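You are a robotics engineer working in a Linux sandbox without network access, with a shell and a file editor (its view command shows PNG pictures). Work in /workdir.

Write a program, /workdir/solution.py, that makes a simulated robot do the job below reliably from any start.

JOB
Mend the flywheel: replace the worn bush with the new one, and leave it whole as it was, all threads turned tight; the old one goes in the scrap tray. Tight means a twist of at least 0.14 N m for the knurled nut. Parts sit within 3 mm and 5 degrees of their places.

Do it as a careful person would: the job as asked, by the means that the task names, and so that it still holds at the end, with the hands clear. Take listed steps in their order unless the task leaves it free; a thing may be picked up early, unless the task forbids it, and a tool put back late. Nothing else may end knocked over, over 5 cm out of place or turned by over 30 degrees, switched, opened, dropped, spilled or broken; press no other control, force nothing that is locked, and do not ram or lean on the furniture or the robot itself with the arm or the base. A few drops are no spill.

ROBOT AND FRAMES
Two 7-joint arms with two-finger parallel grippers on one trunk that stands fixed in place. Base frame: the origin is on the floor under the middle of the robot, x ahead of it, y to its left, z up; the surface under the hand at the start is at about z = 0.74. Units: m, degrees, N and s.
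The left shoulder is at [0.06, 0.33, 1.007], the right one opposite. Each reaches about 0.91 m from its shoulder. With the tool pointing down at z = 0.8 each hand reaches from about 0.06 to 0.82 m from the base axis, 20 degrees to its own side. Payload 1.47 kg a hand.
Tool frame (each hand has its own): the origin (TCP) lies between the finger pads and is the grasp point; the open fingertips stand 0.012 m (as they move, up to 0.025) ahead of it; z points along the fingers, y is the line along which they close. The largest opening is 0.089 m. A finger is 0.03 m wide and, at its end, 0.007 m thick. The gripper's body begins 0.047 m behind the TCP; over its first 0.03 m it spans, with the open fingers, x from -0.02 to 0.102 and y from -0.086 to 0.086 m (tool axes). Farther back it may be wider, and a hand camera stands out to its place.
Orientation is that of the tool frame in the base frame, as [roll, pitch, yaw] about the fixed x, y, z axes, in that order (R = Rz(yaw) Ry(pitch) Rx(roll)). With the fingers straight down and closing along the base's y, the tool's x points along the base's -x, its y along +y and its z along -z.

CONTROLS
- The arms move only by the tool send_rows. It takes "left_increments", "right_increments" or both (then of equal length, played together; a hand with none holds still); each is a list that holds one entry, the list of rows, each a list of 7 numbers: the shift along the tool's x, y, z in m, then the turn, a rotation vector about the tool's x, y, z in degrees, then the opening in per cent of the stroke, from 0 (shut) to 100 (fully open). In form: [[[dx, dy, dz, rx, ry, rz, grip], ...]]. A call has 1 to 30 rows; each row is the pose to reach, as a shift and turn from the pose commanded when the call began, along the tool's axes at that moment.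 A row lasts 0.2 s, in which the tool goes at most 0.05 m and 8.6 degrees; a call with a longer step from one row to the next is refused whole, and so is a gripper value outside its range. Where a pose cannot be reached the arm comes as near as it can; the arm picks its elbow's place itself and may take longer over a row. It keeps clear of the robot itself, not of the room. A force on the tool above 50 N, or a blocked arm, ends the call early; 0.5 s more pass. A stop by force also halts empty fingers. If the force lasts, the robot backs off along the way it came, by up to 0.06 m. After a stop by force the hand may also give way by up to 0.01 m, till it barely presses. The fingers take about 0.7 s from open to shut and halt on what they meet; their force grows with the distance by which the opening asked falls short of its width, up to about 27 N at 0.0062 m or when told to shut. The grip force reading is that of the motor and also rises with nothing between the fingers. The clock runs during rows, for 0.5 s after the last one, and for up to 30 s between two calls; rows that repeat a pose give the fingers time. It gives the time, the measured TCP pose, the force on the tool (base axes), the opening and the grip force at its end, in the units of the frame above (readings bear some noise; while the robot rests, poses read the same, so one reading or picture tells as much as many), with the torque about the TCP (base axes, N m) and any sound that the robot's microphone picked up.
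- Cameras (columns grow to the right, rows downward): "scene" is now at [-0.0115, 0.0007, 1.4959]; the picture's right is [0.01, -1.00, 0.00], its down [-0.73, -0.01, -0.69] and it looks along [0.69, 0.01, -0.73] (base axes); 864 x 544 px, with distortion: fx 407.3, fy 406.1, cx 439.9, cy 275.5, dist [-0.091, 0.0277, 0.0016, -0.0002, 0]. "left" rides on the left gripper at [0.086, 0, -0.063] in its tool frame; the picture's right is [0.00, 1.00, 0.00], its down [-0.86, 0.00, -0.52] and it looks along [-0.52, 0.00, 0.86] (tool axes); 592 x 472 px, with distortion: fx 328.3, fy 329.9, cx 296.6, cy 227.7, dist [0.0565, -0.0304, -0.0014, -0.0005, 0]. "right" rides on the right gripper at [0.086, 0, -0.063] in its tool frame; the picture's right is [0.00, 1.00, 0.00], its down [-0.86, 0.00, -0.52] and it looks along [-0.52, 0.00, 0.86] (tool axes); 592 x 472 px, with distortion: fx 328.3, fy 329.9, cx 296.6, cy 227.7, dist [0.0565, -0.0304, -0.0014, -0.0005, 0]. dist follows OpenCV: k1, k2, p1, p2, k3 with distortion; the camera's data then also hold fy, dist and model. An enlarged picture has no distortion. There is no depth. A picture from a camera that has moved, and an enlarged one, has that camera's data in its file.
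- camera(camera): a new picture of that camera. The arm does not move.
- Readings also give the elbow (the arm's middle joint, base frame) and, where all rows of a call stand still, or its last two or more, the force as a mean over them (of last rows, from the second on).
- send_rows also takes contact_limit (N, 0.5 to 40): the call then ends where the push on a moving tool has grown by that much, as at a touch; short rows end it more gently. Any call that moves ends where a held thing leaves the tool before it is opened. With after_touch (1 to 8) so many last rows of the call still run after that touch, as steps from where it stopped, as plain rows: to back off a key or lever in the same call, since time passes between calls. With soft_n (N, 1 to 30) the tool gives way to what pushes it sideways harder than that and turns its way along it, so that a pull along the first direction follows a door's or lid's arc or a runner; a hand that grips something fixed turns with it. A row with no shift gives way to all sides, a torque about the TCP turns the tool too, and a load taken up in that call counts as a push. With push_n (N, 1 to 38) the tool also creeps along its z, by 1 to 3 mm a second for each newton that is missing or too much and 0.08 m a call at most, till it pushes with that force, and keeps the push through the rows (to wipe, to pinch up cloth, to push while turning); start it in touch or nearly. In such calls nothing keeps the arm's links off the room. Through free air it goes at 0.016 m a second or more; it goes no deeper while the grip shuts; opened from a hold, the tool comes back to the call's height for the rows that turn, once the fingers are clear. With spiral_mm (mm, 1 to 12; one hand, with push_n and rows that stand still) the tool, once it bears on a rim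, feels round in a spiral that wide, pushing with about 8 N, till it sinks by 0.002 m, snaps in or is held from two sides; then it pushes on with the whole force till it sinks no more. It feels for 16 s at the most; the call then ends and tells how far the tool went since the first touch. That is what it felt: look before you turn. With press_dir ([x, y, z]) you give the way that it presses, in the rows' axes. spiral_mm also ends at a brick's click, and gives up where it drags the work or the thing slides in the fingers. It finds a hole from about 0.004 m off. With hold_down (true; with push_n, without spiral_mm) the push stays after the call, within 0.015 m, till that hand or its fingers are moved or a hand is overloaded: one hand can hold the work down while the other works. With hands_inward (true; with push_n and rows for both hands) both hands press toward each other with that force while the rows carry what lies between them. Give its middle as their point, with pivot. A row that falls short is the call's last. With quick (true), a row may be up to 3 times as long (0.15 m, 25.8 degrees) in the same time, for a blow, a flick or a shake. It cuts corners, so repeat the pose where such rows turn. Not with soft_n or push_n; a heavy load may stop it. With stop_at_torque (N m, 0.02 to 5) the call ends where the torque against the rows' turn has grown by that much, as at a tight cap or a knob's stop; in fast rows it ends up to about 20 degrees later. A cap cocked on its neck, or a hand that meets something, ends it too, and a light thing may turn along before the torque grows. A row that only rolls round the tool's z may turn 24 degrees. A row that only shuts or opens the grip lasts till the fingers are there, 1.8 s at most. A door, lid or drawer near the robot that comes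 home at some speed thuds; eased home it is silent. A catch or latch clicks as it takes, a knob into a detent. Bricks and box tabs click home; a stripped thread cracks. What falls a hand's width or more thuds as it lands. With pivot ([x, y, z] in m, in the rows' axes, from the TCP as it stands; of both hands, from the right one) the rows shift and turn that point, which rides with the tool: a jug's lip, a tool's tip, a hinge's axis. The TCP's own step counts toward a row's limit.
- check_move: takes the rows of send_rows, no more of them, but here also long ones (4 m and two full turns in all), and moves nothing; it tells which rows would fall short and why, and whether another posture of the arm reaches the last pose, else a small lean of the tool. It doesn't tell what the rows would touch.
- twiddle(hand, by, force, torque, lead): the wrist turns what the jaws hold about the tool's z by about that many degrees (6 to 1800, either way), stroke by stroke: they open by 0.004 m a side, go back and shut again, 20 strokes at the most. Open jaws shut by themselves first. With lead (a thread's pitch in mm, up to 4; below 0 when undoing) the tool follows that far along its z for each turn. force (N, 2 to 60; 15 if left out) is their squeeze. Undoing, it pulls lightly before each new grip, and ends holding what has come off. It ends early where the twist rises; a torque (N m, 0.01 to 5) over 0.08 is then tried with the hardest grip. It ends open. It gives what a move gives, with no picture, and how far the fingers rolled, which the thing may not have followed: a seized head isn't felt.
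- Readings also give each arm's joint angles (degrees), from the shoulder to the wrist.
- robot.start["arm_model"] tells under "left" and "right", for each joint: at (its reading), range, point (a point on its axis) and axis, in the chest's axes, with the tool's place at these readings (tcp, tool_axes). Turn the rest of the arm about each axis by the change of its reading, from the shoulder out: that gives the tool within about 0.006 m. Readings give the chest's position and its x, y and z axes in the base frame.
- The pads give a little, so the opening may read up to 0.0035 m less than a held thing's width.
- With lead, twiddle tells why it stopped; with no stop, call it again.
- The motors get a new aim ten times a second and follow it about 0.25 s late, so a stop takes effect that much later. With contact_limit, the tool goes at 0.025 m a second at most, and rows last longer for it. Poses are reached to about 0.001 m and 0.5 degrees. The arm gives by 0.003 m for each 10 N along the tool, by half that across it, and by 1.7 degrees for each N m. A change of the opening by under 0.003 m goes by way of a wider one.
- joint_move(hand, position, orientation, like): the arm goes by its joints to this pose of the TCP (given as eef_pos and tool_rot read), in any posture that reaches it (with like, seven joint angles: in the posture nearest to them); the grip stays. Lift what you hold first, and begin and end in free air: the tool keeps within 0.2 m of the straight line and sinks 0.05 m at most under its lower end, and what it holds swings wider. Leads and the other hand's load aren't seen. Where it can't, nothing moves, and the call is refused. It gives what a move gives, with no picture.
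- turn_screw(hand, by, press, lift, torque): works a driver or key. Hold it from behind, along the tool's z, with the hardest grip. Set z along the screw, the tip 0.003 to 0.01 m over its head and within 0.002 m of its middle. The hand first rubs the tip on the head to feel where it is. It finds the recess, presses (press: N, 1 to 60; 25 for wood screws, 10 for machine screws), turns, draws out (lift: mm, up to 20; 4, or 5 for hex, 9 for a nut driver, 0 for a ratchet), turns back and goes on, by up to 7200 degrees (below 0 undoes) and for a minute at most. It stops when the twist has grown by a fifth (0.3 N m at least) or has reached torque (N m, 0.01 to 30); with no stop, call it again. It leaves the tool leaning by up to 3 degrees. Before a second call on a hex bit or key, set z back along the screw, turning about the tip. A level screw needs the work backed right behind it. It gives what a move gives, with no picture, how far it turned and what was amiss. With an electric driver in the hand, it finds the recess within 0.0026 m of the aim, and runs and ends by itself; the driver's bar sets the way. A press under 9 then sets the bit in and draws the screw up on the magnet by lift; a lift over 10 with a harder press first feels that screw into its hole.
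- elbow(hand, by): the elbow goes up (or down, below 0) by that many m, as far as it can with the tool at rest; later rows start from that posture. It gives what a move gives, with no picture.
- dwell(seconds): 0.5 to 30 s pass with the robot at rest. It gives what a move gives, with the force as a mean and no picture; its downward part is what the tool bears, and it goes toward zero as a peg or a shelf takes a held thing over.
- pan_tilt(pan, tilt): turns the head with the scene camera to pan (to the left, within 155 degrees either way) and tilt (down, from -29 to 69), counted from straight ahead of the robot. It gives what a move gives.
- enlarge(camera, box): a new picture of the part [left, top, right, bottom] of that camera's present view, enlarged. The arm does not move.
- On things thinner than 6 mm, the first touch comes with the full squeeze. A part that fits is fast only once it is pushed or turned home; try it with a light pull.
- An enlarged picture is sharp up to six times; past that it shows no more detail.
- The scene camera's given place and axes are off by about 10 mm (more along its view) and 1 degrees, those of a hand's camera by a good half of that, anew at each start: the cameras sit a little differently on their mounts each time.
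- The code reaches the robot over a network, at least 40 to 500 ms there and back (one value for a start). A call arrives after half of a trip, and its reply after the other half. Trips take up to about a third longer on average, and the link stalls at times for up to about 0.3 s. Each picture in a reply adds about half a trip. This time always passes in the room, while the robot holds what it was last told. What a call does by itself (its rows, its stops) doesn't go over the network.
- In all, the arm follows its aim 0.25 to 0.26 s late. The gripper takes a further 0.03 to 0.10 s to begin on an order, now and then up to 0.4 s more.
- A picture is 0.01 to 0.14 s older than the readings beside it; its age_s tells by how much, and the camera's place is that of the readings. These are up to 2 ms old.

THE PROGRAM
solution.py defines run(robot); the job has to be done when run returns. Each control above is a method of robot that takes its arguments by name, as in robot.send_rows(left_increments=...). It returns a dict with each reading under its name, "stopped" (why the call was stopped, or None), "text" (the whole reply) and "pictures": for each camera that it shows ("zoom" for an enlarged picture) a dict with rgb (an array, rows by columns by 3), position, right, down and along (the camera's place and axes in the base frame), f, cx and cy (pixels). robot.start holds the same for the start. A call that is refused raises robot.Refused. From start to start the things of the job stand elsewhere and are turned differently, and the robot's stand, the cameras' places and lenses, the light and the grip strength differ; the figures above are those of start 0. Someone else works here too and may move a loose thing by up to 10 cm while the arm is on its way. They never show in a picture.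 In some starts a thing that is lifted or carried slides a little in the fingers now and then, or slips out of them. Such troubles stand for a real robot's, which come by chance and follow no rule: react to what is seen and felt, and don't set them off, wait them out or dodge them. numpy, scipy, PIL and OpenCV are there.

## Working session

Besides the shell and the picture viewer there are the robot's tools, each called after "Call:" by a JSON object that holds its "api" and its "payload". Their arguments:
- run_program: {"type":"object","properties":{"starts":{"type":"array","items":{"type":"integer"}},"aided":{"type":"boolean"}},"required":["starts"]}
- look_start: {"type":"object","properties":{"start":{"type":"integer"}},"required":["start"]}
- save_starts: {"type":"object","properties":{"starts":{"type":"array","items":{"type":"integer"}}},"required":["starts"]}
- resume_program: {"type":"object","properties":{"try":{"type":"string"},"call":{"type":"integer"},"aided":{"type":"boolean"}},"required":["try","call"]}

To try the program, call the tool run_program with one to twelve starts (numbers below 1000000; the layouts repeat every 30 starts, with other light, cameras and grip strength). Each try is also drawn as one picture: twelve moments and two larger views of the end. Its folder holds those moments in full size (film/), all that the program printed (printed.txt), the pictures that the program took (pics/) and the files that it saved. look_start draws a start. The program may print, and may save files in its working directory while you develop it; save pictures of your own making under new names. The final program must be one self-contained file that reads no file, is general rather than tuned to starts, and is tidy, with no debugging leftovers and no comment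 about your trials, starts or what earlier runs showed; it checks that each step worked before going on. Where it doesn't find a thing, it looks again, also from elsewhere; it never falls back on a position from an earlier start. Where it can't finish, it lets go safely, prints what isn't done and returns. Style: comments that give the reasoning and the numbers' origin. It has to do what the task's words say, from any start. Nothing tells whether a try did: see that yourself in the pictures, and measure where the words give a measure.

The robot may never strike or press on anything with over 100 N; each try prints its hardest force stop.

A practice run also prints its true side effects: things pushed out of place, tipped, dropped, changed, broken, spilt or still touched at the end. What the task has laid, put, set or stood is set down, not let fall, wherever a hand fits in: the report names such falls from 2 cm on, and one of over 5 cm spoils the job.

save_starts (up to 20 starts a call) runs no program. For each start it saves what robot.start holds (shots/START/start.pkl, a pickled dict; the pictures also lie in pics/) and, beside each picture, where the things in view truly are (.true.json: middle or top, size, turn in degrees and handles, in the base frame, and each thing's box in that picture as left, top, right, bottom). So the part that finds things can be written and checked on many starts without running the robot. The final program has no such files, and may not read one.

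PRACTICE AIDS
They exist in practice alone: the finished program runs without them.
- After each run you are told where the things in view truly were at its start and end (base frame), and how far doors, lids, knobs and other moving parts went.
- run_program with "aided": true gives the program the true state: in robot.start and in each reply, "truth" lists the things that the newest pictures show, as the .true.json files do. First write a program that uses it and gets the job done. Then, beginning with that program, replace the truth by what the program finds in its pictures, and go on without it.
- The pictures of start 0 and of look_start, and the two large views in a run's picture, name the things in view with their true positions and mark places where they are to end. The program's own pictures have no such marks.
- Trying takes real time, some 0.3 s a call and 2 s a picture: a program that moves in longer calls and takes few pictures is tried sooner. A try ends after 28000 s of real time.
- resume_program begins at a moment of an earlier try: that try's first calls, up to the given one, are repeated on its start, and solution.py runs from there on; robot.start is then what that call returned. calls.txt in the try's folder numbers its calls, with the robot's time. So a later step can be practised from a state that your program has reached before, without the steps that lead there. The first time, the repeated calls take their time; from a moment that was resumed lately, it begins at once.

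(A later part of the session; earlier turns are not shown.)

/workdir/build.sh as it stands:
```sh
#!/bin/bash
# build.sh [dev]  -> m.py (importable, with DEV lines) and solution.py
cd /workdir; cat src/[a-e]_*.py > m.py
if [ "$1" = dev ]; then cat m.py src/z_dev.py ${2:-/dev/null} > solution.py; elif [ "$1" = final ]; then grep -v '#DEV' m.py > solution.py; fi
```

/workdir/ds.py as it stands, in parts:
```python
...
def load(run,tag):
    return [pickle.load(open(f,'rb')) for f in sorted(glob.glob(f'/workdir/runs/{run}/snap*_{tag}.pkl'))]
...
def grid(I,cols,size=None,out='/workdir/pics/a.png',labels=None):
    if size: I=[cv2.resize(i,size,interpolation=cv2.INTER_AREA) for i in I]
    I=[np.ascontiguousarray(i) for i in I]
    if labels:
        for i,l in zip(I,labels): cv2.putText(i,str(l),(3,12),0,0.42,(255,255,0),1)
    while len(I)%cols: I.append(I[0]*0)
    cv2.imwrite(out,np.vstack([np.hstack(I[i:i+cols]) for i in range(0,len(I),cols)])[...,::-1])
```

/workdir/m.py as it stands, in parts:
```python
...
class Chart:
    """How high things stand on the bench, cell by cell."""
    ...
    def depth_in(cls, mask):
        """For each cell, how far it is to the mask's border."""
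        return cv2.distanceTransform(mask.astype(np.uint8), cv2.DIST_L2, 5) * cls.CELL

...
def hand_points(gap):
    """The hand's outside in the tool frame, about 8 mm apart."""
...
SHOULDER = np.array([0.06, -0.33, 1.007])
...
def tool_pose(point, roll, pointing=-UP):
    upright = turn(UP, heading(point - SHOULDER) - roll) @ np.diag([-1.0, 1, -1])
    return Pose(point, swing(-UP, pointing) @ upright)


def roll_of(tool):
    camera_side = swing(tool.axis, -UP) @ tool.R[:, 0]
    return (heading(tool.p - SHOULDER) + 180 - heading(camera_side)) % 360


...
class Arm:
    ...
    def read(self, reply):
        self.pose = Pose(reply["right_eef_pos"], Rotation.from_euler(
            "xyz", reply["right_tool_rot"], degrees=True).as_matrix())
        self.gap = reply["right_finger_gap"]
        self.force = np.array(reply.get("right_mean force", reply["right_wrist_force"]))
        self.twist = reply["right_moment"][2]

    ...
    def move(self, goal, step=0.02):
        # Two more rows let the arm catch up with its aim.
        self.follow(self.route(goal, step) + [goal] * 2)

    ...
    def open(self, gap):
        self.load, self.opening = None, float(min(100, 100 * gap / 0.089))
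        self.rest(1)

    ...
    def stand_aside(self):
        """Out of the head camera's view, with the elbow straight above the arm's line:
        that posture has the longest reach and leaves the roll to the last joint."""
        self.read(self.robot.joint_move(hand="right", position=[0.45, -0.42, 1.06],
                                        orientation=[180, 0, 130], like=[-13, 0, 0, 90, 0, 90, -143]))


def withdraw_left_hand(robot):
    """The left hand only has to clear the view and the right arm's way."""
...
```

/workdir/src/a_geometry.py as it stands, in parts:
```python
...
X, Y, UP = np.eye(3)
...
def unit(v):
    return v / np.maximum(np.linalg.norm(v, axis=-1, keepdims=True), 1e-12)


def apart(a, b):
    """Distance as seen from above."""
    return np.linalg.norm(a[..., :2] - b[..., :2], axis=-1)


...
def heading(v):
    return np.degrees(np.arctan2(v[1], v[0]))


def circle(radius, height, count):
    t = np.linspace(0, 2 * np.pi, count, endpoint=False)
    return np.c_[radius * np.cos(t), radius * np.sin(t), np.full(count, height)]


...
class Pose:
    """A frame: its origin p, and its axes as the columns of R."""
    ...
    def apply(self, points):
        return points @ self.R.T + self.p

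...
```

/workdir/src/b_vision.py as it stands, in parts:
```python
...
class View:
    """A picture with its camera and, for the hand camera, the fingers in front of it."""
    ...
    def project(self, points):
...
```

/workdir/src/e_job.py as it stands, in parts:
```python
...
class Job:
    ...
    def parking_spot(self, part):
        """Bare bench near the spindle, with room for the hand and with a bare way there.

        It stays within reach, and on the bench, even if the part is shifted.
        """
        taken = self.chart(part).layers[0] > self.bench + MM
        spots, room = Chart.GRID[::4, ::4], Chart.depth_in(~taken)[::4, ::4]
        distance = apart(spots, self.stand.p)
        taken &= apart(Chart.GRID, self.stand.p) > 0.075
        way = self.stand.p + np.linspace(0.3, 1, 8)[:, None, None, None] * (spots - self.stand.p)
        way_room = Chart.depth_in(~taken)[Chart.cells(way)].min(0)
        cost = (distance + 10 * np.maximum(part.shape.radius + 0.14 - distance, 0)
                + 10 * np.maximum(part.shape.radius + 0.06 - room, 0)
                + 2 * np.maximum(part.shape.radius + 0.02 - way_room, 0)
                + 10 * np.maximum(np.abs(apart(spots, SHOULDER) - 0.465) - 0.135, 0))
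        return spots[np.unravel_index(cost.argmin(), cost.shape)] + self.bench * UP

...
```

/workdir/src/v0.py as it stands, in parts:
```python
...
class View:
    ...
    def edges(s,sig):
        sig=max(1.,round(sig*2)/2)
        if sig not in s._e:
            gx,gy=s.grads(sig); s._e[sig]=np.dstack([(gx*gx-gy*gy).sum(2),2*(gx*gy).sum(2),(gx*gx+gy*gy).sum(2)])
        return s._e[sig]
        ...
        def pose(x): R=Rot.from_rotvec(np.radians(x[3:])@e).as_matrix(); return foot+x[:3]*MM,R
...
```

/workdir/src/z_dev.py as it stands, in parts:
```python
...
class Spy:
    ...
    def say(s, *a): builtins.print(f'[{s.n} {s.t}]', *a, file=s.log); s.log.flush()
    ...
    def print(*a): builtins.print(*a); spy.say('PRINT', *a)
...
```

View /workdir/pics/a.png

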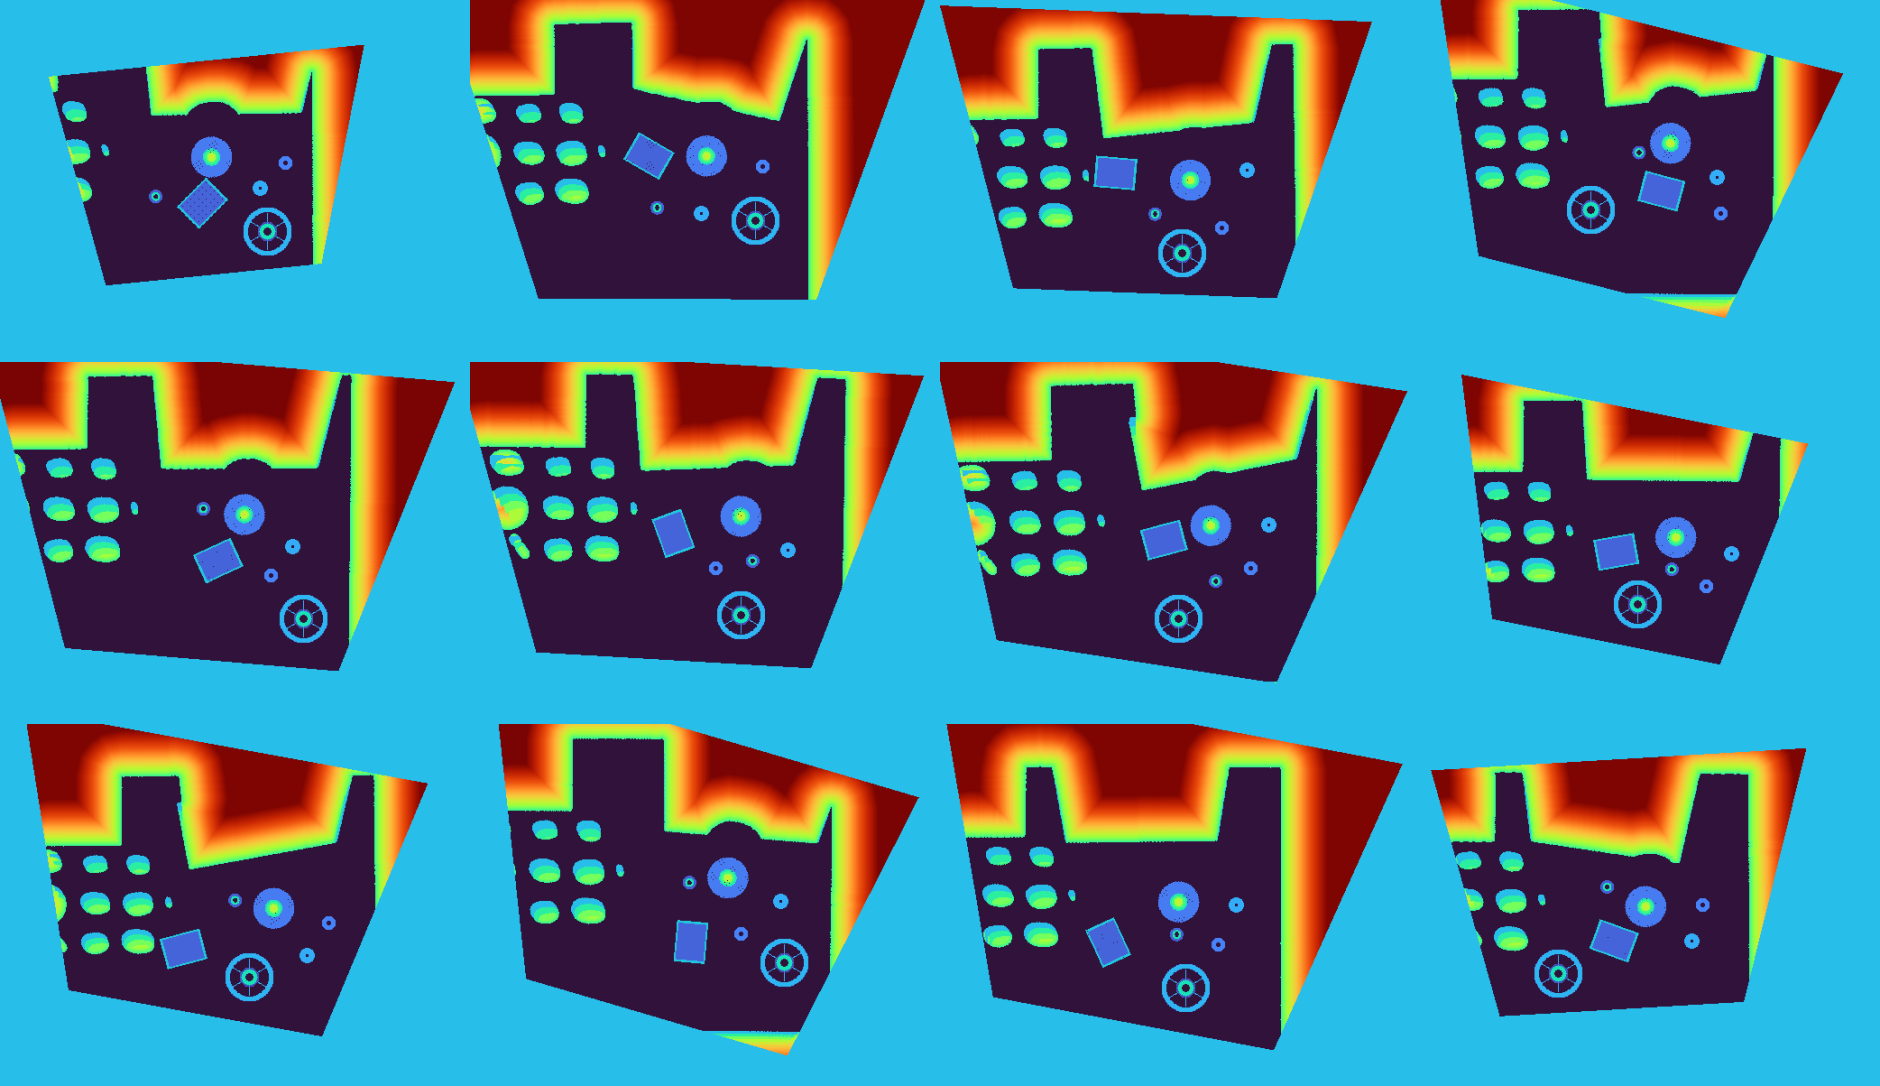

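```bash
cd /workdir && python - <<'E'
s=open('src/e_job.py').read()
s=s.replace("""        distance = apart(spots, self.stand.p)
        taken &=""","""        distance = apart(spots, self.stand.p)
        # Wide stretches without bench are the leaflet and what lies beyond the edges.
        inland = Chart.depth_in(Chart.depth_in(taken) < 0.08)[::4, ::4] - 0.08
        taken &=""").replace("""way_room, 0)
""","""way_room, 0) + np.maximum(0.2 - inland, 0)
""")
open('src/e_job.py','w').write(s)
E
./build.sh dev
```

```text
(no output)
```

Call:
{"api": "run_program", "payload": {"starts": [1], "aided": true}}

```text
start 1: the program ran to its end; ended at 784 s after 424 calls; force stops 0; side effects: bw nut is still touched; picture: runs/019_start1/film.png
truly, at the start (base frame, m): new bush middle [0.673, 0.011, 0.757], turned 110.0 degrees; spoked wheel middle [0.617, -0.103, 0.804], turned -90.0 degrees; clutch ring middle [0.617, -0.103, 0.824], turned -90.0 degrees; knurled nut middle [0.617, -0.103, 0.836], turned -90.0 degrees; scrap top [0.518, -0.009, 0.744], turned 71.0 degrees; scrap tray middle [0.518, -0.009, 0.751], turned 71.0 degrees; form slice middle [0.519, 0.277, 0.75], turned -94.0 degrees; finial middle [0.627, 0.192, 0.751], turned -90.0 degrees; form slice middle [0.624, 0.277, 0.75], turned -87.0 degrees; form slice middle [0.514, 0.397, 0.75], turned -85.0 degrees; form slice middle [0.627, 0.397, 0.75], turned -93.0 degrees; form slice middle [0.736, 0.277, 0.75], turned -95.0 degrees
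truly, at the end (base frame, m): new bush middle [0.617, -0.103, 0.802], turned 135.0 degrees; spoked wheel middle [0.616, -0.103, 0.804], turned -90.0 degrees; clutch ring middle [0.617, -0.102, 0.824], turned 60.0 degrees; knurled nut middle [0.617, -0.103, 0.839], turned -179.0 degrees; worn bush middle [0.522, -0.007, 0.761], turned -90.0 degrees; scrap top [0.518, -0.009, 0.744], turned 71.0 degrees; scrap tray middle [0.518, -0.009, 0.751], turned 71.0 degrees; flywheel leaflet middle [0.862, 0.003, 0.873], turned -98.0 degrees; finial middle [0.627, 0.192, 0.751], turned -90.0 degrees; form slice middle [0.624, 0.277, 0.75], turned -87.0 degrees; form slice middle [0.519, 0.277, 0.75], turned -94.0 degrees; form slice middle [0.736, 0.277, 0.75], turned -95.0 degrees; form slice middle [0.514, 0.397, 0.75], turned -85.0 degrees
new bush: it is not where it was expected
new bush: the hand can't get there
new bush: the hand can't get there
new bush: the hand can't get there
new bush: the hand can't get there
new bush: the hand can't get there
knurled nut: it would not go down the spindle
FAIL Refused('the rows must be a list of 1 to 30 entries')
```

```bash
cd /workdir && cat runs/019_start1/log.txt | cut -c1-170 | awk '!/option/ || (n++<6)' | head -150; grep -n option runs/019_start1/log.txt | sed -n '10,20p'
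```

```text
[4 7.0] sightings [(array([ 0.59, -0.1 ,  0.74]), 0.73), (array([0.694, 0.038, 0.74 ]), 0.3), (array([ 0.66 , -0.096,  0.74 ]), 0.29)]
[4 7.0] brass [0.641 0.011 0.74 ] 0.81
[6 15.8] cal view 30 [ 611.  -101.5  747.7] 0.77
[8 23.8] cal view 120 [618.2 -97.  747. ] 0.84
[10 29.3] cal view 210 [ 622.5 -104.2  748.1] 0.77
[12 32.7] cal view 210 [ 621.5 -103.9  747.7] 0.81
[14 38.1] cal view 120 [618.5 -96.8 747.2] 0.7
[16 43.5] cal view 30 [ 610.9 -101.1  747.3] 0.77
[18 48.1]   !! send_rows ['stopped in row 3 (right hand): the held thing left the tool; the commanded pose is now the measured one']
[18 48.1] brass [0.641 0.011 0.74 ] 0.81
[20 51.5] cal view 30 [743.9  33.7 741. ] 0.27
[20 51.5] brass [0.641 0.011 0.74 ] 0.81
[22 58.0] cal view 30 [ 611.8 -101.6  747.4] 0.49
[24 65.1] cal view 120 [618.2 -97.1 746.9] 0.82
[26 70.5] cal view 210 [ 623.2 -104.1  747.9] 0.76
[28 73.8] cal view 210 [ 623.1 -104.5  747.6] 0.75
[30 79.0] cal view 120 [618.5 -97.  746.7] 0.76
[32 84.3] cal view 30 [ 611.  -100.9  747.3] 0.78
[35 91.5] felt 0.7405 [-0.6 -0.6  0.6]
[36 92.8] calibrated [-1.22  1.62  8.31  0.04  0.15  0.    5.82 -1.55  0.07] [ 0.6168 -0.1025  0.7405] [0.76, 0.81, 0.77, 0.76, 0.76, 0.79]
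[36 92.8] brass [0.598 0.004 0.74 ] 0.81
[36 92.8] STEP park knurled nut
[43 113.7] turned -310 False 0.04 [-0.2 -0.5  0.4] 1.08
[50 127.0] turned -311 False -0.01 [ 0.7 -3.3 -1.8] 2.16
[57 141.2] turned -310 False 0.01 [-1.1 -2.9  1.3] 3.23
[64 155.6] turned -310 False 0.02 [ 4.4 -0.5 -0.6] 4.31
[71 169.7] turned -310 False 0.01 [ 4.5 -0.5 -1.4] 5.39
[78 183.2] turned -310 False -0.06 [ 2.  -1.4 -0.7] 6.47
[85 197.0] turned -310 False 0.02 [-0.9 -2.3  0.1] 7.54
[87 201.1] option 0.1 roll 27 lean 0 spare 0.317
[91 210.5] down [-0.      0.0005 -0.0005] [-0.3  0.1  1.1]
[94 214.1] confirm knurled nut [ 0.4304 -0.159   0.7485] tilt 0.4 q 0.89 ERR [ 0.4 -0.   0.5] true tilt 0
[94 214.1] STEP park clutch ring
[94 214.1] option 1.2 roll 22 lean 0 spare 0.116
[101 227.9] option 0.1 roll 28 lean 0 spare 0.274
[105 237.1] down [ 0.0008 -0.0009 -0.0001] [-0.2 -0.3 -0.1]
[108 240.7] confirm clutch ring [ 0.5005 -0.2307  0.7445] tilt 0.6 q 0.86 ERR [-0.5  0.3  0.5] true tilt 0
[108 240.7] STEP park wheel
[108 240.7] option 1.2 roll 22 lean 0 spare 0.119
[115 256.2] option 0.1 roll 28 lean 0 spare 0.166
[119 267.4] down [0.0002 0.0007 0.    ] [-0.3  0.  -4.8]
[122 271.2] confirm wheel [0.3608 0.1416 0.7565] tilt 0.6 q 0.62 ERR [-0.2 -0.4  0.5] true tilt 0
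[122 271.2] STEP scrap worn bush
[125 275.1] option 1.9 roll 22 lean 0 spare 0.12
[135 296.4] tray [ 0.4518 -0.015   0.7405] [ 0.5168 -0.005   0.7405] 0.3534635901451111
[138 299.3] tray [ 0.5168 -0.005   0.7405] [ 0.5218 -0.0075  0.7405] 0.8786264061927795
[142 307.6] down [-0.0004  0.0002 -0.0001] [ 0.1 -1.  -0.1]
[145 311.3] confirm worn bush [ 0.5213 -0.007   0.762 ] tilt 0.5 q 0.75 ERR [-0.7  0.   1. ] true tilt 0
[146 311.3] STEP fit_on new bush
[150 316.2] confirm new bush [ 0.5795 -0.0198  0.758 ] tilt 0.6 q 0.09 ERR [-93.5 -30.8   1. ] true tilt 0
[150 316.2] PRINT new bush: it is not where it was expected
[159 333.6] hunt new bush [0.6715 0.0112 0.7567] tilt 11.8 q 0.66 ERR [-1.5  0.2 -0.3] true tilt 0
[159 333.6] STEP fit_on new bush
[160 333.6]   !! check_move ['right hand would fall short: row 8, 9, 10 (row 8: joint 7 at its end (1 is at the shoulder); short by 0.0 m and 14.0 degrees; another postur
[161 333.6]   !! check_move ['right hand would fall short: row 8, 9 (row 8: joint 7 at its end (1 is at the shoulder); short by 0.001 m and 30.0 degrees; another posture 
[162 333.6]   !! check_move ['right hand would fall short: row 8, 9, 10 (row 8: joint 7 at its end (1 is at the shoulder); short by 0.0 m and 14.0 degrees; another postur
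[163 333.6]   !! check_move ['right hand would fall short: row 8, 9, 10 (row 8: joint 7 at its end (1 is at the shoulder); short by 0.0 m and 13.0 degrees; another postur
[164 333.6]   !! check_move ['right hand would fall short: row 8, 9 (row 8: joint 7 at its end (1 is at the shoulder); short by 0.001 m and 25.0 degrees; another posture 
[165 333.6]   !! check_move ['right hand would fall short: row 8, 9, 10 (row 8: joint 7 at its end (1 is at the shoulder); short by 0.001 m and 15.0 degrees; another post
[166 333.6]   !! check_move ['right hand would fall short: row 8, 9, 10 (row 8: joint 7 at its end (1 is at the shoulder); short by 0.0 m and 14.0 degrees; another postur
[167 333.6]   !! check_move ['right hand would fall short: row 8, 9 (row 8: joint 7 at its end (1 is at the shoulder); short by 0.001 m and 30.0 degrees; another posture 
[168 333.6]   !! check_move ['right hand would fall short: row 8, 9, 10 (row 8: joint 7 at its end (1 is at the shoulder); short by 0.0 m and 13.0 degrees; another postur
[169 333.6]   !! check_move ['right hand would fall short: row 8, 9, 10 (row 8: joint 7 at its end (1 is at the shoulder); short by 0.001 m and 15.0 degrees; another post
[170 333.6]   !! check_move ['right hand would fall short: row 9, 10 (row 9: joint 7 at its end (1 is at the shoulder); short by 0.0 m and 23.0 degrees; another posture o
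[171 333.6]   !! check_move ['right hand would fall short: row 8, 9, 10 (row 8: joint 7 at its end (1 is at the shoulder); short by 0.001 m and 15.0 degrees; another post
[171 333.6] PRINT new bush: the hand can't get there
[181 368.1] hunt new bush [0.6728 0.0113 0.7575] tilt 0.1 q 0.85 ERR [-0.2  0.3  0.5] true tilt 0
[181 368.1] STEP fit_on new bush
[182 368.1]   !! check_move ['right hand would fall short: row 8, 9, 10 (row 8: joint 7 at its end (1 is at the shoulder); short by 0.001 m and 22.0 degrees; another post
[183 368.1]   !! check_move ['right hand would fall short: row 8, 9, 10 (row 8: joint 7 at its end (1 is at the shoulder); short by 0.001 m and 24.0 degrees; another post
[184 368.1]   !! check_move ['right hand would fall short: row 8, 9, 10 (row 8: joint 7 at its end (1 is at the shoulder); short by 0.001 m and 20.0 degrees; another post
[185 368.1]   !! check_move ['right hand would fall short: row 8, 9, 10 (row 8: joint 7 at its end (1 is at the shoulder); short by 0.001 m and 22.0 degrees; another post
[186 368.1]   !! check_move ['right hand would fall short: row 8, 9, 10 (row 8: joint 7 at its end (1 is at the shoulder); short by 0.001 m and 21.0 degrees; another post
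[187 368.1]   !! check_move ['right hand would fall short: row 8, 9, 10 (row 8: joint 7 at its end (1 is at the shoulder); short by 0.001 m and 24.0 degrees; another post
[188 368.1]   !! check_move ['right hand would fall short: row 8, 9, 10 (row 8: joint 7 at its end (1 is at the shoulder); short by 0.001 m and 24.0 degrees; another post
[189 368.1]   !! check_move ['right hand would fall short: row 8, 9, 10 (row 8: joint 7 at its end (1 is at the shoulder); short by 0.001 m and 20.0 degrees; another post
[190 368.1]   !! check_move ['right hand would fall short: row 8, 9, 10 (row 8: joint 7 at its end (1 is at the shoulder); short by 0.001 m and 17.0 degrees; another post
[191 368.1]   !! check_move ['right hand would fall short: row 8, 9, 10 (row 8: joint 7 at its end (1 is at the shoulder); short by 0.001 m and 16.0 degrees; another post
[192 368.1]   !! check_move ['right hand would fall short: row 8, 9, 10 (row 8: joint 7 at its end (1 is at the shoulder); short by 0.001 m and 20.0 degrees; another post
[193 368.1]   !! check_move ['right hand would fall short: row 8, 9, 10 (row 8: joint 7 at its end (1 is at the shoulder); short by 0.001 m and 19.0 degrees; another post
[193 368.1] PRINT new bush: the hand can't get there
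[203 403.2] hunt new bush [0.6727 0.0114 0.7577] tilt 0.2 q 0.85 ERR [-0.3  0.4  0.7] true tilt 0
[203 403.2] STEP fit_on new bush
[204 403.2]   !! check_move ['right hand would fall short: row 8, 9, 10 (row 8: joint 7 at its end (1 is at the shoulder); short by 0.001 m and 22.0 degrees; another post
[205 403.2]   !! check_move ['right hand would fall short: row 8, 9, 10 (row 8: joint 7 at its end (1 is at the shoulder); short by 0.001 m and 25.0 degrees; another post
[206 403.2]   !! check_move ['right hand would fall short: row 8, 9, 10 (row 8: joint 7 at its end (1 is at the shoulder); short by 0.002 m and 20.0 degrees; another post
[207 403.2]   !! check_move ['right hand would fall short: row 8, 9, 10 (row 8: joint 7 at its end (1 is at the shoulder); short by 0.001 m and 22.0 degrees; another post
[208 403.2]   !! check_move ['right hand would fall short: row 8, 9, 10 (row 8: joint 7 at its end (1 is at the shoulder); short by 0.001 m and 21.0 degrees; another post
[209 403.2]   !! check_move ['right hand would fall short: row 8, 9, 10 (row 8: joint 7 at its end (1 is at the shoulder); short by 0.001 m and 25.0 degrees; another post
[210 403.2]   !! check_move ['right hand would fall short: row 8, 9, 10 (row 8: joint 7 at its end (1 is at the shoulder); short by 0.001 m and 25.0 degrees; another post
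[211 403.2]   !! check_move ['right hand would fall short: row 8, 9, 10 (row 8: joint 7 at its end (1 is at the shoulder); short by 0.002 m and 20.0 degrees; another post
[212 403.2]   !! check_move ['right hand would fall short: row 8, 9, 10 (row 8: joint 7 at its end (1 is at the shoulder); short by 0.001 m and 17.0 degrees; another post
[213 403.2]   !! check_move ['right hand would fall short: row 8, 9, 10 (row 8: joint 7 at its end (1 is at the shoulder); short by 0.001 m and 17.0 degrees; another post
[214 403.2]   !! check_move ['right hand would fall short: row 8, 9, 10 (row 8: joint 7 at its end (1 is at the shoulder); short by 0.002 m and 20.0 degrees; another post
[215 403.2]   !! check_move ['right hand would fall short: row 8, 9, 10 (row 8: joint 7 at its end (1 is at the shoulder); short by 0.001 m and 20.0 degrees; another post
[215 403.2] PRINT new bush: the hand can't get there
[225 437.5] hunt new bush [0.6726 0.0114 0.7577] tilt 0.2 q 0.86 ERR [-0.4  0.4  0.7] true tilt 0
[225 437.5] STEP fit_on new bush
[226 437.5]   !! check_move ['right hand would fall short: row 8, 9, 10 (row 8: joint 7 at its end (1 is at the shoulder); short by 0.001 m and 23.0 degrees; another post
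[227 437.5]   !! check_move ['right hand would fall short: row 8, 9 (row 8: joint 7 at its end (1 is at the shoulder); short by 0.001 m and 26.0 degrees; another posture 
[228 437.5]   !! check_move ['right hand would fall short: row 8, 9, 10 (row 8: joint 7 at its end (1 is at the shoulder); short by 0.001 m and 21.0 degrees; another post
[229 437.5]   !! check_move ['right hand would fall short: row 8, 9, 10 (row 8: joint 7 at its end (1 is at the shoulder); short by 0.001 m and 23.0 degrees; another post
[230 437.5]   !! check_move ['right hand would fall short: row 8, 9, 10 (row 8: joint 7 at its end (1 is at the shoulder); short by 0.001 m and 22.0 degrees; another post
[231 437.5]   !! check_move ['right hand would fall short: row 8, 9 (row 8: joint 7 at its end (1 is at the shoulder); short by 0.001 m and 26.0 degrees; another posture 
[232 437.5]   !! check_move ['right hand would fall short: row 8, 9 (row 8: joint 7 at its end (1 is at the shoulder); short by 0.001 m and 25.0 degrees; another posture 
[233 437.5]   !! check_move ['right hand would fall short: row 8, 9, 10 (row 8: joint 7 at its end (1 is at the shoulder); short by 0.0 m and 12.0 degrees; another postur
[234 437.5]   !! check_move ['right hand would fall short: row 8, 9, 10 (row 8: joint 7 at its end (1 is at the shoulder); short by 0.0 m and 12.0 degrees; another postur
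[235 437.5]   !! check_move ['right hand would fall short: row 8, 9, 10 (row 8: joint 7 at its end (1 is at the shoulder); short by 0.001 m and 21.0 degrees; another post
[236 437.5]   !! check_move ['right hand would fall short: row 8, 9, 10 (row 8: joint 7 at its end (1 is at the shoulder); short by 0.0 m and 12.0 degrees; another postur
[237 437.5]   !! check_move ['right hand would fall short: row 8, 9, 10 (row 8: joint 7 at its end (1 is at the shoulder); short by 0.001 m and 11.0 degrees; another post
[237 437.5] PRINT new bush: the hand can't get there
[247 472.4] hunt new bush [0.6728 0.0114 0.7576] tilt 0.1 q 0.86 ERR [-0.2  0.4  0.6] true tilt 0
[247 472.4] STEP fit_on new bush
[248 472.4]   !! check_move ['right hand would fall short: row 8, 9, 10 (row 8: joint 7 at its end (1 is at the shoulder); short by 0.001 m and 18.0 degrees; another post
[249 472.4]   !! check_move ['right hand would fall short: row 8, 9 (row 8: joint 7 at its end (1 is at the shoulder); short by 0.001 m and 27.0 degrees; another posture 
[250 472.4]   !! check_move ['right hand would fall short: row 8, 9, 10 (row 8: joint 7 at its end (1 is at the shoulder); short by 0.001 m and 22.0 degrees; another post
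[251 472.4]   !! check_move ['right hand would fall short: row 8, 9, 10 (row 8: joint 7 at its end (1 is at the shoulder); short by 0.001 m and 18.0 degrees; another post
[252 472.4]   !! check_move ['right hand would fall short: row 8, 9, 10 (row 8: joint 7 at its end (1 is at the shoulder); short by 0.0 m and 18.0 degrees; another postur
[253 472.4]   !! check_move ['right hand would fall short: row 8, 9 (row 8: joint 7 at its end (1 is at the shoulder); short by 0.001 m and 27.0 degrees; another posture 
[254 472.4]   !! check_move ['right hand would fall short: row 8, 9 (row 8: joint 7 at its end (1 is at the shoulder); short by 0.001 m and 26.0 degrees; another posture 
[255 472.4]   !! check_move ['right hand would fall short: row 8, 9, 10 (row 8: joint 7 at its end (1 is at the shoulder); short by 0.0 m and 13.0 degrees; another postur
[256 472.4]   !! check_move ['right hand would fall short: row 8, 9, 10 (row 8: joint 7 at its end (1 is at the shoulder); short by 0.0 m and 13.0 degrees; another postur
[257 472.4]   !! check_move ['right hand would fall short: row 8, 9, 10 (row 8: joint 7 at its end (1 is at the shoulder); short by 0.001 m and 22.0 degrees; another post
[258 472.4]   !! check_move ['right hand would fall short: row 8, 9, 10 (row 8: joint 7 at its end (1 is at the shoulder); short by 0.0 m and 13.0 degrees; another postur
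[259 472.4]   !! check_move ['right hand would fall short: row 8, 9, 10 (row 8: joint 7 at its end (1 is at the shoulder); short by 0.0 m and 13.0 degrees; another postur
[259 472.4] PRINT new bush: the hand can't get there
[269 507.1] hunt new bush [0.6727 0.0113 0.7576] tilt 0.0 q 0.86 ERR [-0.3  0.3  0.6] true tilt 0
[269 507.1] STEP fit_on new bush
[270 507.1]   !! check_move ['right hand would fall short: row 8, 9, 10 (row 8: joint 7 at its end (1 is at the shoulder); short by 0.001 m and 21.0 degrees; another post
[271 507.1]   !! check_move ['right hand would fall short: row 8, 9, 10 (row 8: joint 7 at its end (1 is at the shoulder); short by 0.001 m and 22.0 degrees; another post
[272 507.1]   !! check_move ['right hand would fall short: row 8, 9, 10 (row 8: joint 7 at its end (1 is at the shoulder); short by 0.0 m and 18.0 degrees; another postur
[273 507.1]   !! check_move ['right hand would fall short: row 8, 9, 10 (row 8: joint 7 at its end (1 is at the shoulder); short by 0.001 m and 21.0 degrees; another post
[274 507.1]   !! check_move ['right hand would fall short: row 8, 9, 10 (row 8: joint 7 at its end (1 is at the shoulder); short by 0.001 m and 20.0 degrees; another post
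[275 507.1]   !! check_move ['right hand would fall short: row 8, 9, 10 (row 8: joint 7 at its end (1 is at the shoulder); short by 0.001 m and 20.0 degrees; another post
[280 528.6] confirm new bush [0.6728 0.0114 0.7576] tilt 0.0 q 0.87 ERR [-0.2  0.4  0.6] true tilt 0
[287 540.5] hold new bush [ 0.6154 -0.0996  0.866 ] tilt 0.5 q 0.82 ERR [-0.6  0.4  1. ] true tilt 0 slid [-0.2  0.2 -0.5]
[294 556.0] slide [ 0.2 -0.5  0.2] [-0.79 -0.08  1.42]
[297 559.6] seat new bush [ 0.6171 -0.1027  0.8014] tilt 0.3 q 0.70 ERR [ 0.1  0.3 -0.6] true tilt 0 [ 0.2 -0.1 -0.6] [0.1 0.2 0.1]
[297 559.6] STEP fit_on wheel
[301 566.1] confirm wheel [0.3607 0.1415 0.7564] tilt 0.7 q 0.64 ERR [-0.3 -0.5  0.4] true tilt 0
[308 581.1] hold wheel [ 0.6164 -0.101   0.8652] tilt 0.8 q 0.65 ERR [0.4 0.  0.2] true tilt 0 slid [-0.3  0.2  0.1]
[315 596.3] slide [-0.   0.6 -0.1] [0.02 0.84 9.96]
[318 601.2] seat wheel [ 0.6168 -0.1024  0.8039] tilt 0.2 q 0.68 ERR [ 0.8  0.6 -0.1] true tilt 0 [-0.   0.  -0.6] [-0.2 -0.2  0.2]
[318 601.2] STEP fit_on clutch ring
[322 609.2] confirm clutch ring [ 0.5011 -0.2309  0.7445] tilt 0.8 q 0.87 ERR [0.1 0.1 0.5] true tilt 0
[329 624.6] hold clutch ring [ 0.6163 -0.1025  0.8523] tilt 0.8 q 0.50 ERR [0.3 0.5 0.3] true tilt 0 slid [-0.1  0.2  0.1]
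[333 633.3] slide [ 0.3  0.5 -0. ] [-0.32  0.24  1.09]
[336 636.9] seat clutch ring [ 0.6176 -0.102   0.8237] tilt 2.3 q 0.78 ERR [ 0.6 -0.  -0.3] true tilt 0 [ 0.9  0.4 -0.8] [-1.  -2.  -0.1]
[336 636.9] STEP fit_on knurled nut
[340 642.3] confirm knurled nut [ 0.4302 -0.1594  0.7485] tilt 0.2 q 0.93 ERR [ 0.2 -0.4  0.5] true tilt 0
53:[146 311.3] option 1.9 roll 61 lean 0 spare 0.087
58:[159 333.6] option 3.6 roll 32 lean 3 spare 0.031
60:[160 333.6] option 4.6 roll 48 lean 2 spare 0.025
62:[161 333.6] option 4.6 roll 32 lean 3 spare 0.031
64:[162 333.6] option 4.6 roll 33 lean 3 spare 0.035
66:[163 333.6] option 5.1 roll 48 lean 8 spare 0.053
68:[164 333.6] option 5.1 roll 33 lean 9 spare 0.062
70:[165 333.6] option 5.1 roll 33 lean 9 spare 0.07
72:[166 333.6] option 5.6 roll 48 lean 2 spare 0.025
74:[167 333.6] option 5.6 roll 33 lean 3 spare 0.035
76:[168 333.6] option 5.6 roll 33 lean 9 spare 0.063
```

```bash
cd /workdir && grep -v option runs/019_start1/log.txt | sed -n '/^\[34[1-9]/,$p' | cut -c1-150 | grep -v '^  ' ; sed -n '150,152p' runs/019_start1/calls.txt | cut -c1-200; python - <<'E'
import pickle
o=pickle.load(open('/workdir/runs/019_start1/snap124.pkl','rb')); print(o['text'][:1500])
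E
ls runs/019_start1 | head -5; ls runs/019_start1/pics/*.png | sed -n '1,22p' | xargs -n1 basename | tr '\n' ' '
```

```text
[347 655.0] hold knurled nut [ 0.6164 -0.1018  0.8581] tilt 0.7 q 0.61 ERR [-0.6  0.2  0.1] true tilt 0 slid [ 0.1  0.1 -0. ]
[353 664.7] slide [ 0.1 -0.   1.5] [ 0.06 -0.48  0.69]
[357 668.2] hold knurled nut [ 0.6168 -0.1032  0.8567] tilt 1.1 q 0.58 ERR [-0.2 -0.2  0.7] true tilt 0 slid [ 0.  -0.   0.3]
[363 677.5] slide [-0.2  0.1  1.6] [ 0.06 -0.22  0.43]
[367 681.0] hold knurled nut [ 0.6174 -0.1024  0.8566] tilt 1.4 q 0.59 ERR [-0.6  0.6  0.6] true tilt 0 slid [-0.1  0.   0.3]
[373 690.4] slide [0.7 0.3 3.4] [-0.54 -0.36 -0.11]
[373 690.4] PRINT knurled nut: it would not go down the spindle
[378 701.3] down [ 0.0007 -0.0003  0.0002] [-0.9 -0.6 -0.3]
[381 704.9] confirm knurled nut [ 0.5909 -0.2603  0.7485] tilt 1.5 q 0.88 ERR [-0.1  0.7  0.5] true tilt 0
[381 704.9] STEP fit_on knurled nut
[385 708.5] confirm knurled nut [ 0.5911 -0.2605  0.7485] tilt 1.5 q 0.88 ERR [0.1 0.5 0.5] true tilt 0
[392 721.2] hold knurled nut [ 0.6158 -0.1026  0.8564] tilt 1.9 q 0.58 ERR [-0.2  0.4  0.4] true tilt 1 slid [ 0.4  0.2 -0.1]
[398 730.5] slide [ 0.  -0.1  1.3] [ 0.03 -0.22  1.17]
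[399 733.9] turned 306 False 0.01 [ 2.4  1.8 -4.4] 5.64
[404 745.2] turned 310 False -0.02 [-0.8 -1.1 -0.9] 4.56
[409 755.6] turned 310 False 0.0 [0.  0.2 0.9] 3.48
[414 766.6] turned 310 False 0.01 [ 1.2 -4.   0.8] 2.41
[419 776.8] turned 310 False 0.04 [-0.7 -4.8  0.2] 1.33
[423 784.1] REFUSED send_rows the rows must be a list of 1 to 30 entries
[423 784.1] FAIL Traceback (most recent call last):
Refused: the rows must be a list of 1 to 30 entries

150 316.5 s camera
151 317.5 s send_rows
152 320.3 s send_rows
calls.txt
film
film.png
log.txt
pics
000_left.png 000_right.png 000_scene.png 005_zoom.png 008_right.png 011_right.png 014_right.png 016_right.png 019_right.png 022_right.png 027_right.png 030_right.png 033_right.png 036_right.png 038_right.png 041_right.png 044_right.png 120_right.png 137_right.png 153_right.png 156_zoom.png 167_right.png Traceback (most recent call last):
  File "<stdin>", line 2, in <module>
FileNotFoundError: [Errno 2] No such file or directory: '/workdir/runs/019_start1/snap124.pkl'
```

```bash
cd /workdir && ls runs/019_start1 | wc -l; cat > src/x_posture.py <<'E'
def EXTRA(job):
    r=job.robot; a=job.arm; withdraw_left_hand(r); a.stand_aside()
    def S(t): r.say(t,round(heading(a.pose.p-SHOULDER)),round(roll_of(a.pose)-180),np.round(r.last['right_joint angles']).astype(int).tolist())
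    S('aside')
    def go(p,roll,pt=-UP,tag=''):
        try: a.move(tool_pose(np.array(p),roll,unit(np.array(pt,float))),0.03)
        except Setback as e: tag+=str(e)
        S(str(p)+tag)
    def el(): a.read(r.elbow(hand='right',by=0.3)); S('elbow')
    W=[0.617,-0.103,0.93]
    go(W,30); go(W,330); go(W,30); go([0.43,-0.16,0.85],30); go(W,30); go([0.36,0.14,0.85],30); go(W,30); el(); go([0.67,0.01,0.9],30)
    a.stand_aside(); S('aside'); go(W,30); go([0.45,-0.015,0.87],30); go([0.58,-0.02,0.9],120); go([0.58,-0.02,0.9],230); el(); go([0.67,0.01,0.9],60); el()
    go([0.67,0.01,0.9],30); r.say(r.last['text'][-400:])
    go([0.5,-0.1,0.95],120,[0.5,0.8,-1]); go([0.5,-0.1,0.95],120,[0.5,-0.8,-1]); go([0.5,-0.1,0.95],120,[-1,0,-1]); go([0.5,-0.1,0.95],120);  el()
    r.pan_tilt(pan=0,tilt=30)
    for gap,roll in((0.089,35),(0.044,35),(0.044,125),(0.022,215)):
        a.open(gap); go([0.55,0,1.08],roll); pickle.dump((r.enlarge(camera='scene',box=[332,176,532,376]),a.pose.p,a.pose.R,a.gap),open(f'hand{gap}_{roll}.pkl','wb'))
E
./build.sh dev src/x_posture.py
```

```text
64
```

Call:
{"api": "run_program", "payload": {"starts": [1], "aided": true}}

```text
start 1: the program ran to its end; ended at 114 s after 40 calls; force stops 0; side effects: none; picture: runs/020_start1/film.png
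truly, at the start (base frame, m): new bush middle [0.673, 0.011, 0.757], turned 110.0 degrees; spoked wheel middle [0.617, -0.103, 0.804], turned -90.0 degrees; clutch ring middle [0.617, -0.103, 0.824], turned -90.0 degrees; knurled nut middle [0.617, -0.103, 0.836], turned -90.0 degrees; scrap top [0.518, -0.009, 0.744], turned 71.0 degrees; scrap tray middle [0.518, -0.009, 0.751], turned 71.0 degrees; form slice middle [0.519, 0.277, 0.75], turned -94.0 degrees; finial middle [0.627, 0.192, 0.751], turned -90.0 degrees; form slice middle [0.624, 0.277, 0.75], turned -87.0 degrees; form slice middle [0.514, 0.397, 0.75], turned -85.0 degrees; form slice middle [0.627, 0.397, 0.75], turned -93.0 degrees; form slice middle [0.736, 0.277, 0.75], turned -95.0 degrees
truly, at the end (base frame, m): new bush middle [0.673, 0.011, 0.757], turned 110.0 degrees; spoked wheel middle [0.617, -0.103, 0.804], turned -90.0 degrees; clutch ring middle [0.617, -0.103, 0.824], turned -90.0 degrees; knurled nut middle [0.617, -0.103, 0.836], turned -90.0 degrees; scrap top [0.518, -0.009, 0.744], turned 71.0 degrees; scrap tray middle [0.518, -0.009, 0.751], turned 71.0 degrees; finial middle [0.627, 0.192, 0.751], turned -90.0 degrees; flywheel leaflet middle [0.862, 0.003, 0.873], turned -98.0 degrees; form slice middle [0.514, 0.397, 0.75], turned -85.0 degrees; form slice middle [0.519, 0.277, 0.75], turned -94.0 degrees; form slice middle [0.624, 0.277, 0.75], turned -87.0 degrees
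```

```bash
cd /workdir && cut -c1-200 runs/020_start1/log.txt; cat > t12.py <<'E'
from tc import *
I=[]
for f in sorted(glob.glob('runs/020_start1/hand*.pkl')):
    o,p,R,g=pickle.load(open(f,'rb')); v=View(pic(o)); im=(255*(v.rgb/255)**.6).astype(np.uint8); a=im.copy()
    for u in v.project(Pose(p,R).apply(hand_points(g))): cv2.circle(a,tuple(np.round(u).astype(int)),1,(255,0,255),-1)
    I.append((im,a))
grid([i[0] for i in I]+[i[1] for i in I],4,(440,440))
E
python t12.py
```

```text
[2 5.8] aside -13 -143 [15, -17, -24, 118, -7, 78, -137]
[3 9.5] [0.617, -0.103, 0.93] 22 -150 [28, 27, -8, 88, 4, 66, -152]
[5 20.0] [0.617, -0.103, 0.93] 22 150 [64, 42, -60, 85, 36, 74, 129]
[7 30.4] [0.617, -0.103, 0.93] 22 -150 [28, 27, -7, 87, 3, 66, -152]
[8 33.1] [0.43, -0.16, 0.85] 25 -149 [29, -2, -4, 140, 0, 42, -149]
[9 35.9] [0.617, -0.103, 0.93] 22 -150 [28, 28, -8, 86, 4, 67, -153]
[10 39.6] [0.36, 0.14, 0.85] 57 -150 [52, 24, 6, 105, -4, 50, -148]
[11 43.4] [0.617, -0.103, 0.93] 22 -150 [28, 28, -8, 87, 4, 66, -152]
[12 44.4]   !! elbow ['right hand out of reach, approached as far as the arm can: row 1']
[12 44.4] elbow 22 -150 [28, 27, -8, 87, 4, 66, -152]
[13 46.5] [0.67, 0.01, 0.9] 29 -150 [31, 55, -3, 46, 3, 79, -151]
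[14 49.6] aside -13 -143 [13, -17, -23, 117, -6, 78, -137]
[15 54.1] [0.617, -0.103, 0.93] 22 -150 [29, 28, -9, 87, 4, 66, -153]
[16 56.6] [0.45, -0.015, 0.87] 39 -150 [39, 12, 0, 118, 0, 49, -150]
[17 60.7] [0.58, -0.02, 0.9] 31 -60 [42, 30, -15, 88, 9, 63, -66]
[18 65.0] [0.58, -0.02, 0.9] 31 50 [58, 34, -35, 88, 21, 65, 38]
[19 66.2]   !! elbow ['right hand out of reach, approached as far as the arm can: row 1']
[19 66.2] elbow 31 50 [51, 32, -26, 88, 15, 64, 41]
[20 72.3] [0.67, 0.01, 0.9] 29 -120 [26, 55, 7, 46, -6, 79, -118]
[21 73.3]   !! elbow ['right hand out of reach, approached as far as the arm can: row 1']
[21 73.3] elbow 29 -120 [26, 55, 7, 46, -6, 79, -118]
[22 75.5] [0.67, 0.01, 0.9] 29 -150 [25, 56, 11, 43, -10, 81, -147]
[22 75.5] 3, -0.18, -0.1]
right_moment: [0.03, -0.01, 0.03]
right_finger_gap: 0.0886
right_gripper_force: 0.0
right_joint angles: [24.6, 56.5, 11.4, 43.4, -9.8, 81.0, -146.7]
right_elbow: [0.3072, -0.2063, 1.127]
right joints allow a turn about the tool's z of: [340.0, -30.0]
chest position: [0.0001, -0.0001, 1.007]
chest axes: [[1.0, 0.0, 0.0], [0.0, 1.0, 0.0], [0.0, 0.0, 1.0]]
head pan, tilt: [-1.2, 50.7]
[23 81.2] [0.5, -0.1, 0.95] 27 -60 [12, -9, 11, 140, 69, 26, -122]
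[24 85.5] [0.5, -0.1, 0.95] 28 -60 [0, 19, 51, 110, -56, 84, -16]
[25 90.0] [0.5, -0.1, 0.95] 28 -60 [-6, 55, 52, 57, -12, 119, -46]
[26 93.2] [0.5, -0.1, 0.95] 28 -60 [-35, 14, 67, 112, -15, 63, -49]
[27 94.4]   !! elbow ['right hand out of reach, approached as far as the arm can: row 1']
[27 94.4] elbow 28 -60 [-22, 10, 52, 112, -8, 62, -54]
[30 100.7] [0.55, 0, 1.08] 34 -145 [0, 36, 58, 63, -30, 95, -130]
[33 103.6] [0.55, 0, 1.08] 34 -145 [0, 36, 58, 64, -30, 95, -130]
[36 108.6] [0.55, 0, 1.08] 34 -55 [8, 30, 41, 64, -20, 93, -44]
[39 113.7] [0.55, 0, 1.08] 34 35 [15, 28, 29, 64, -13, 91, 42]
[40 113.7] DONE cpu 0
```

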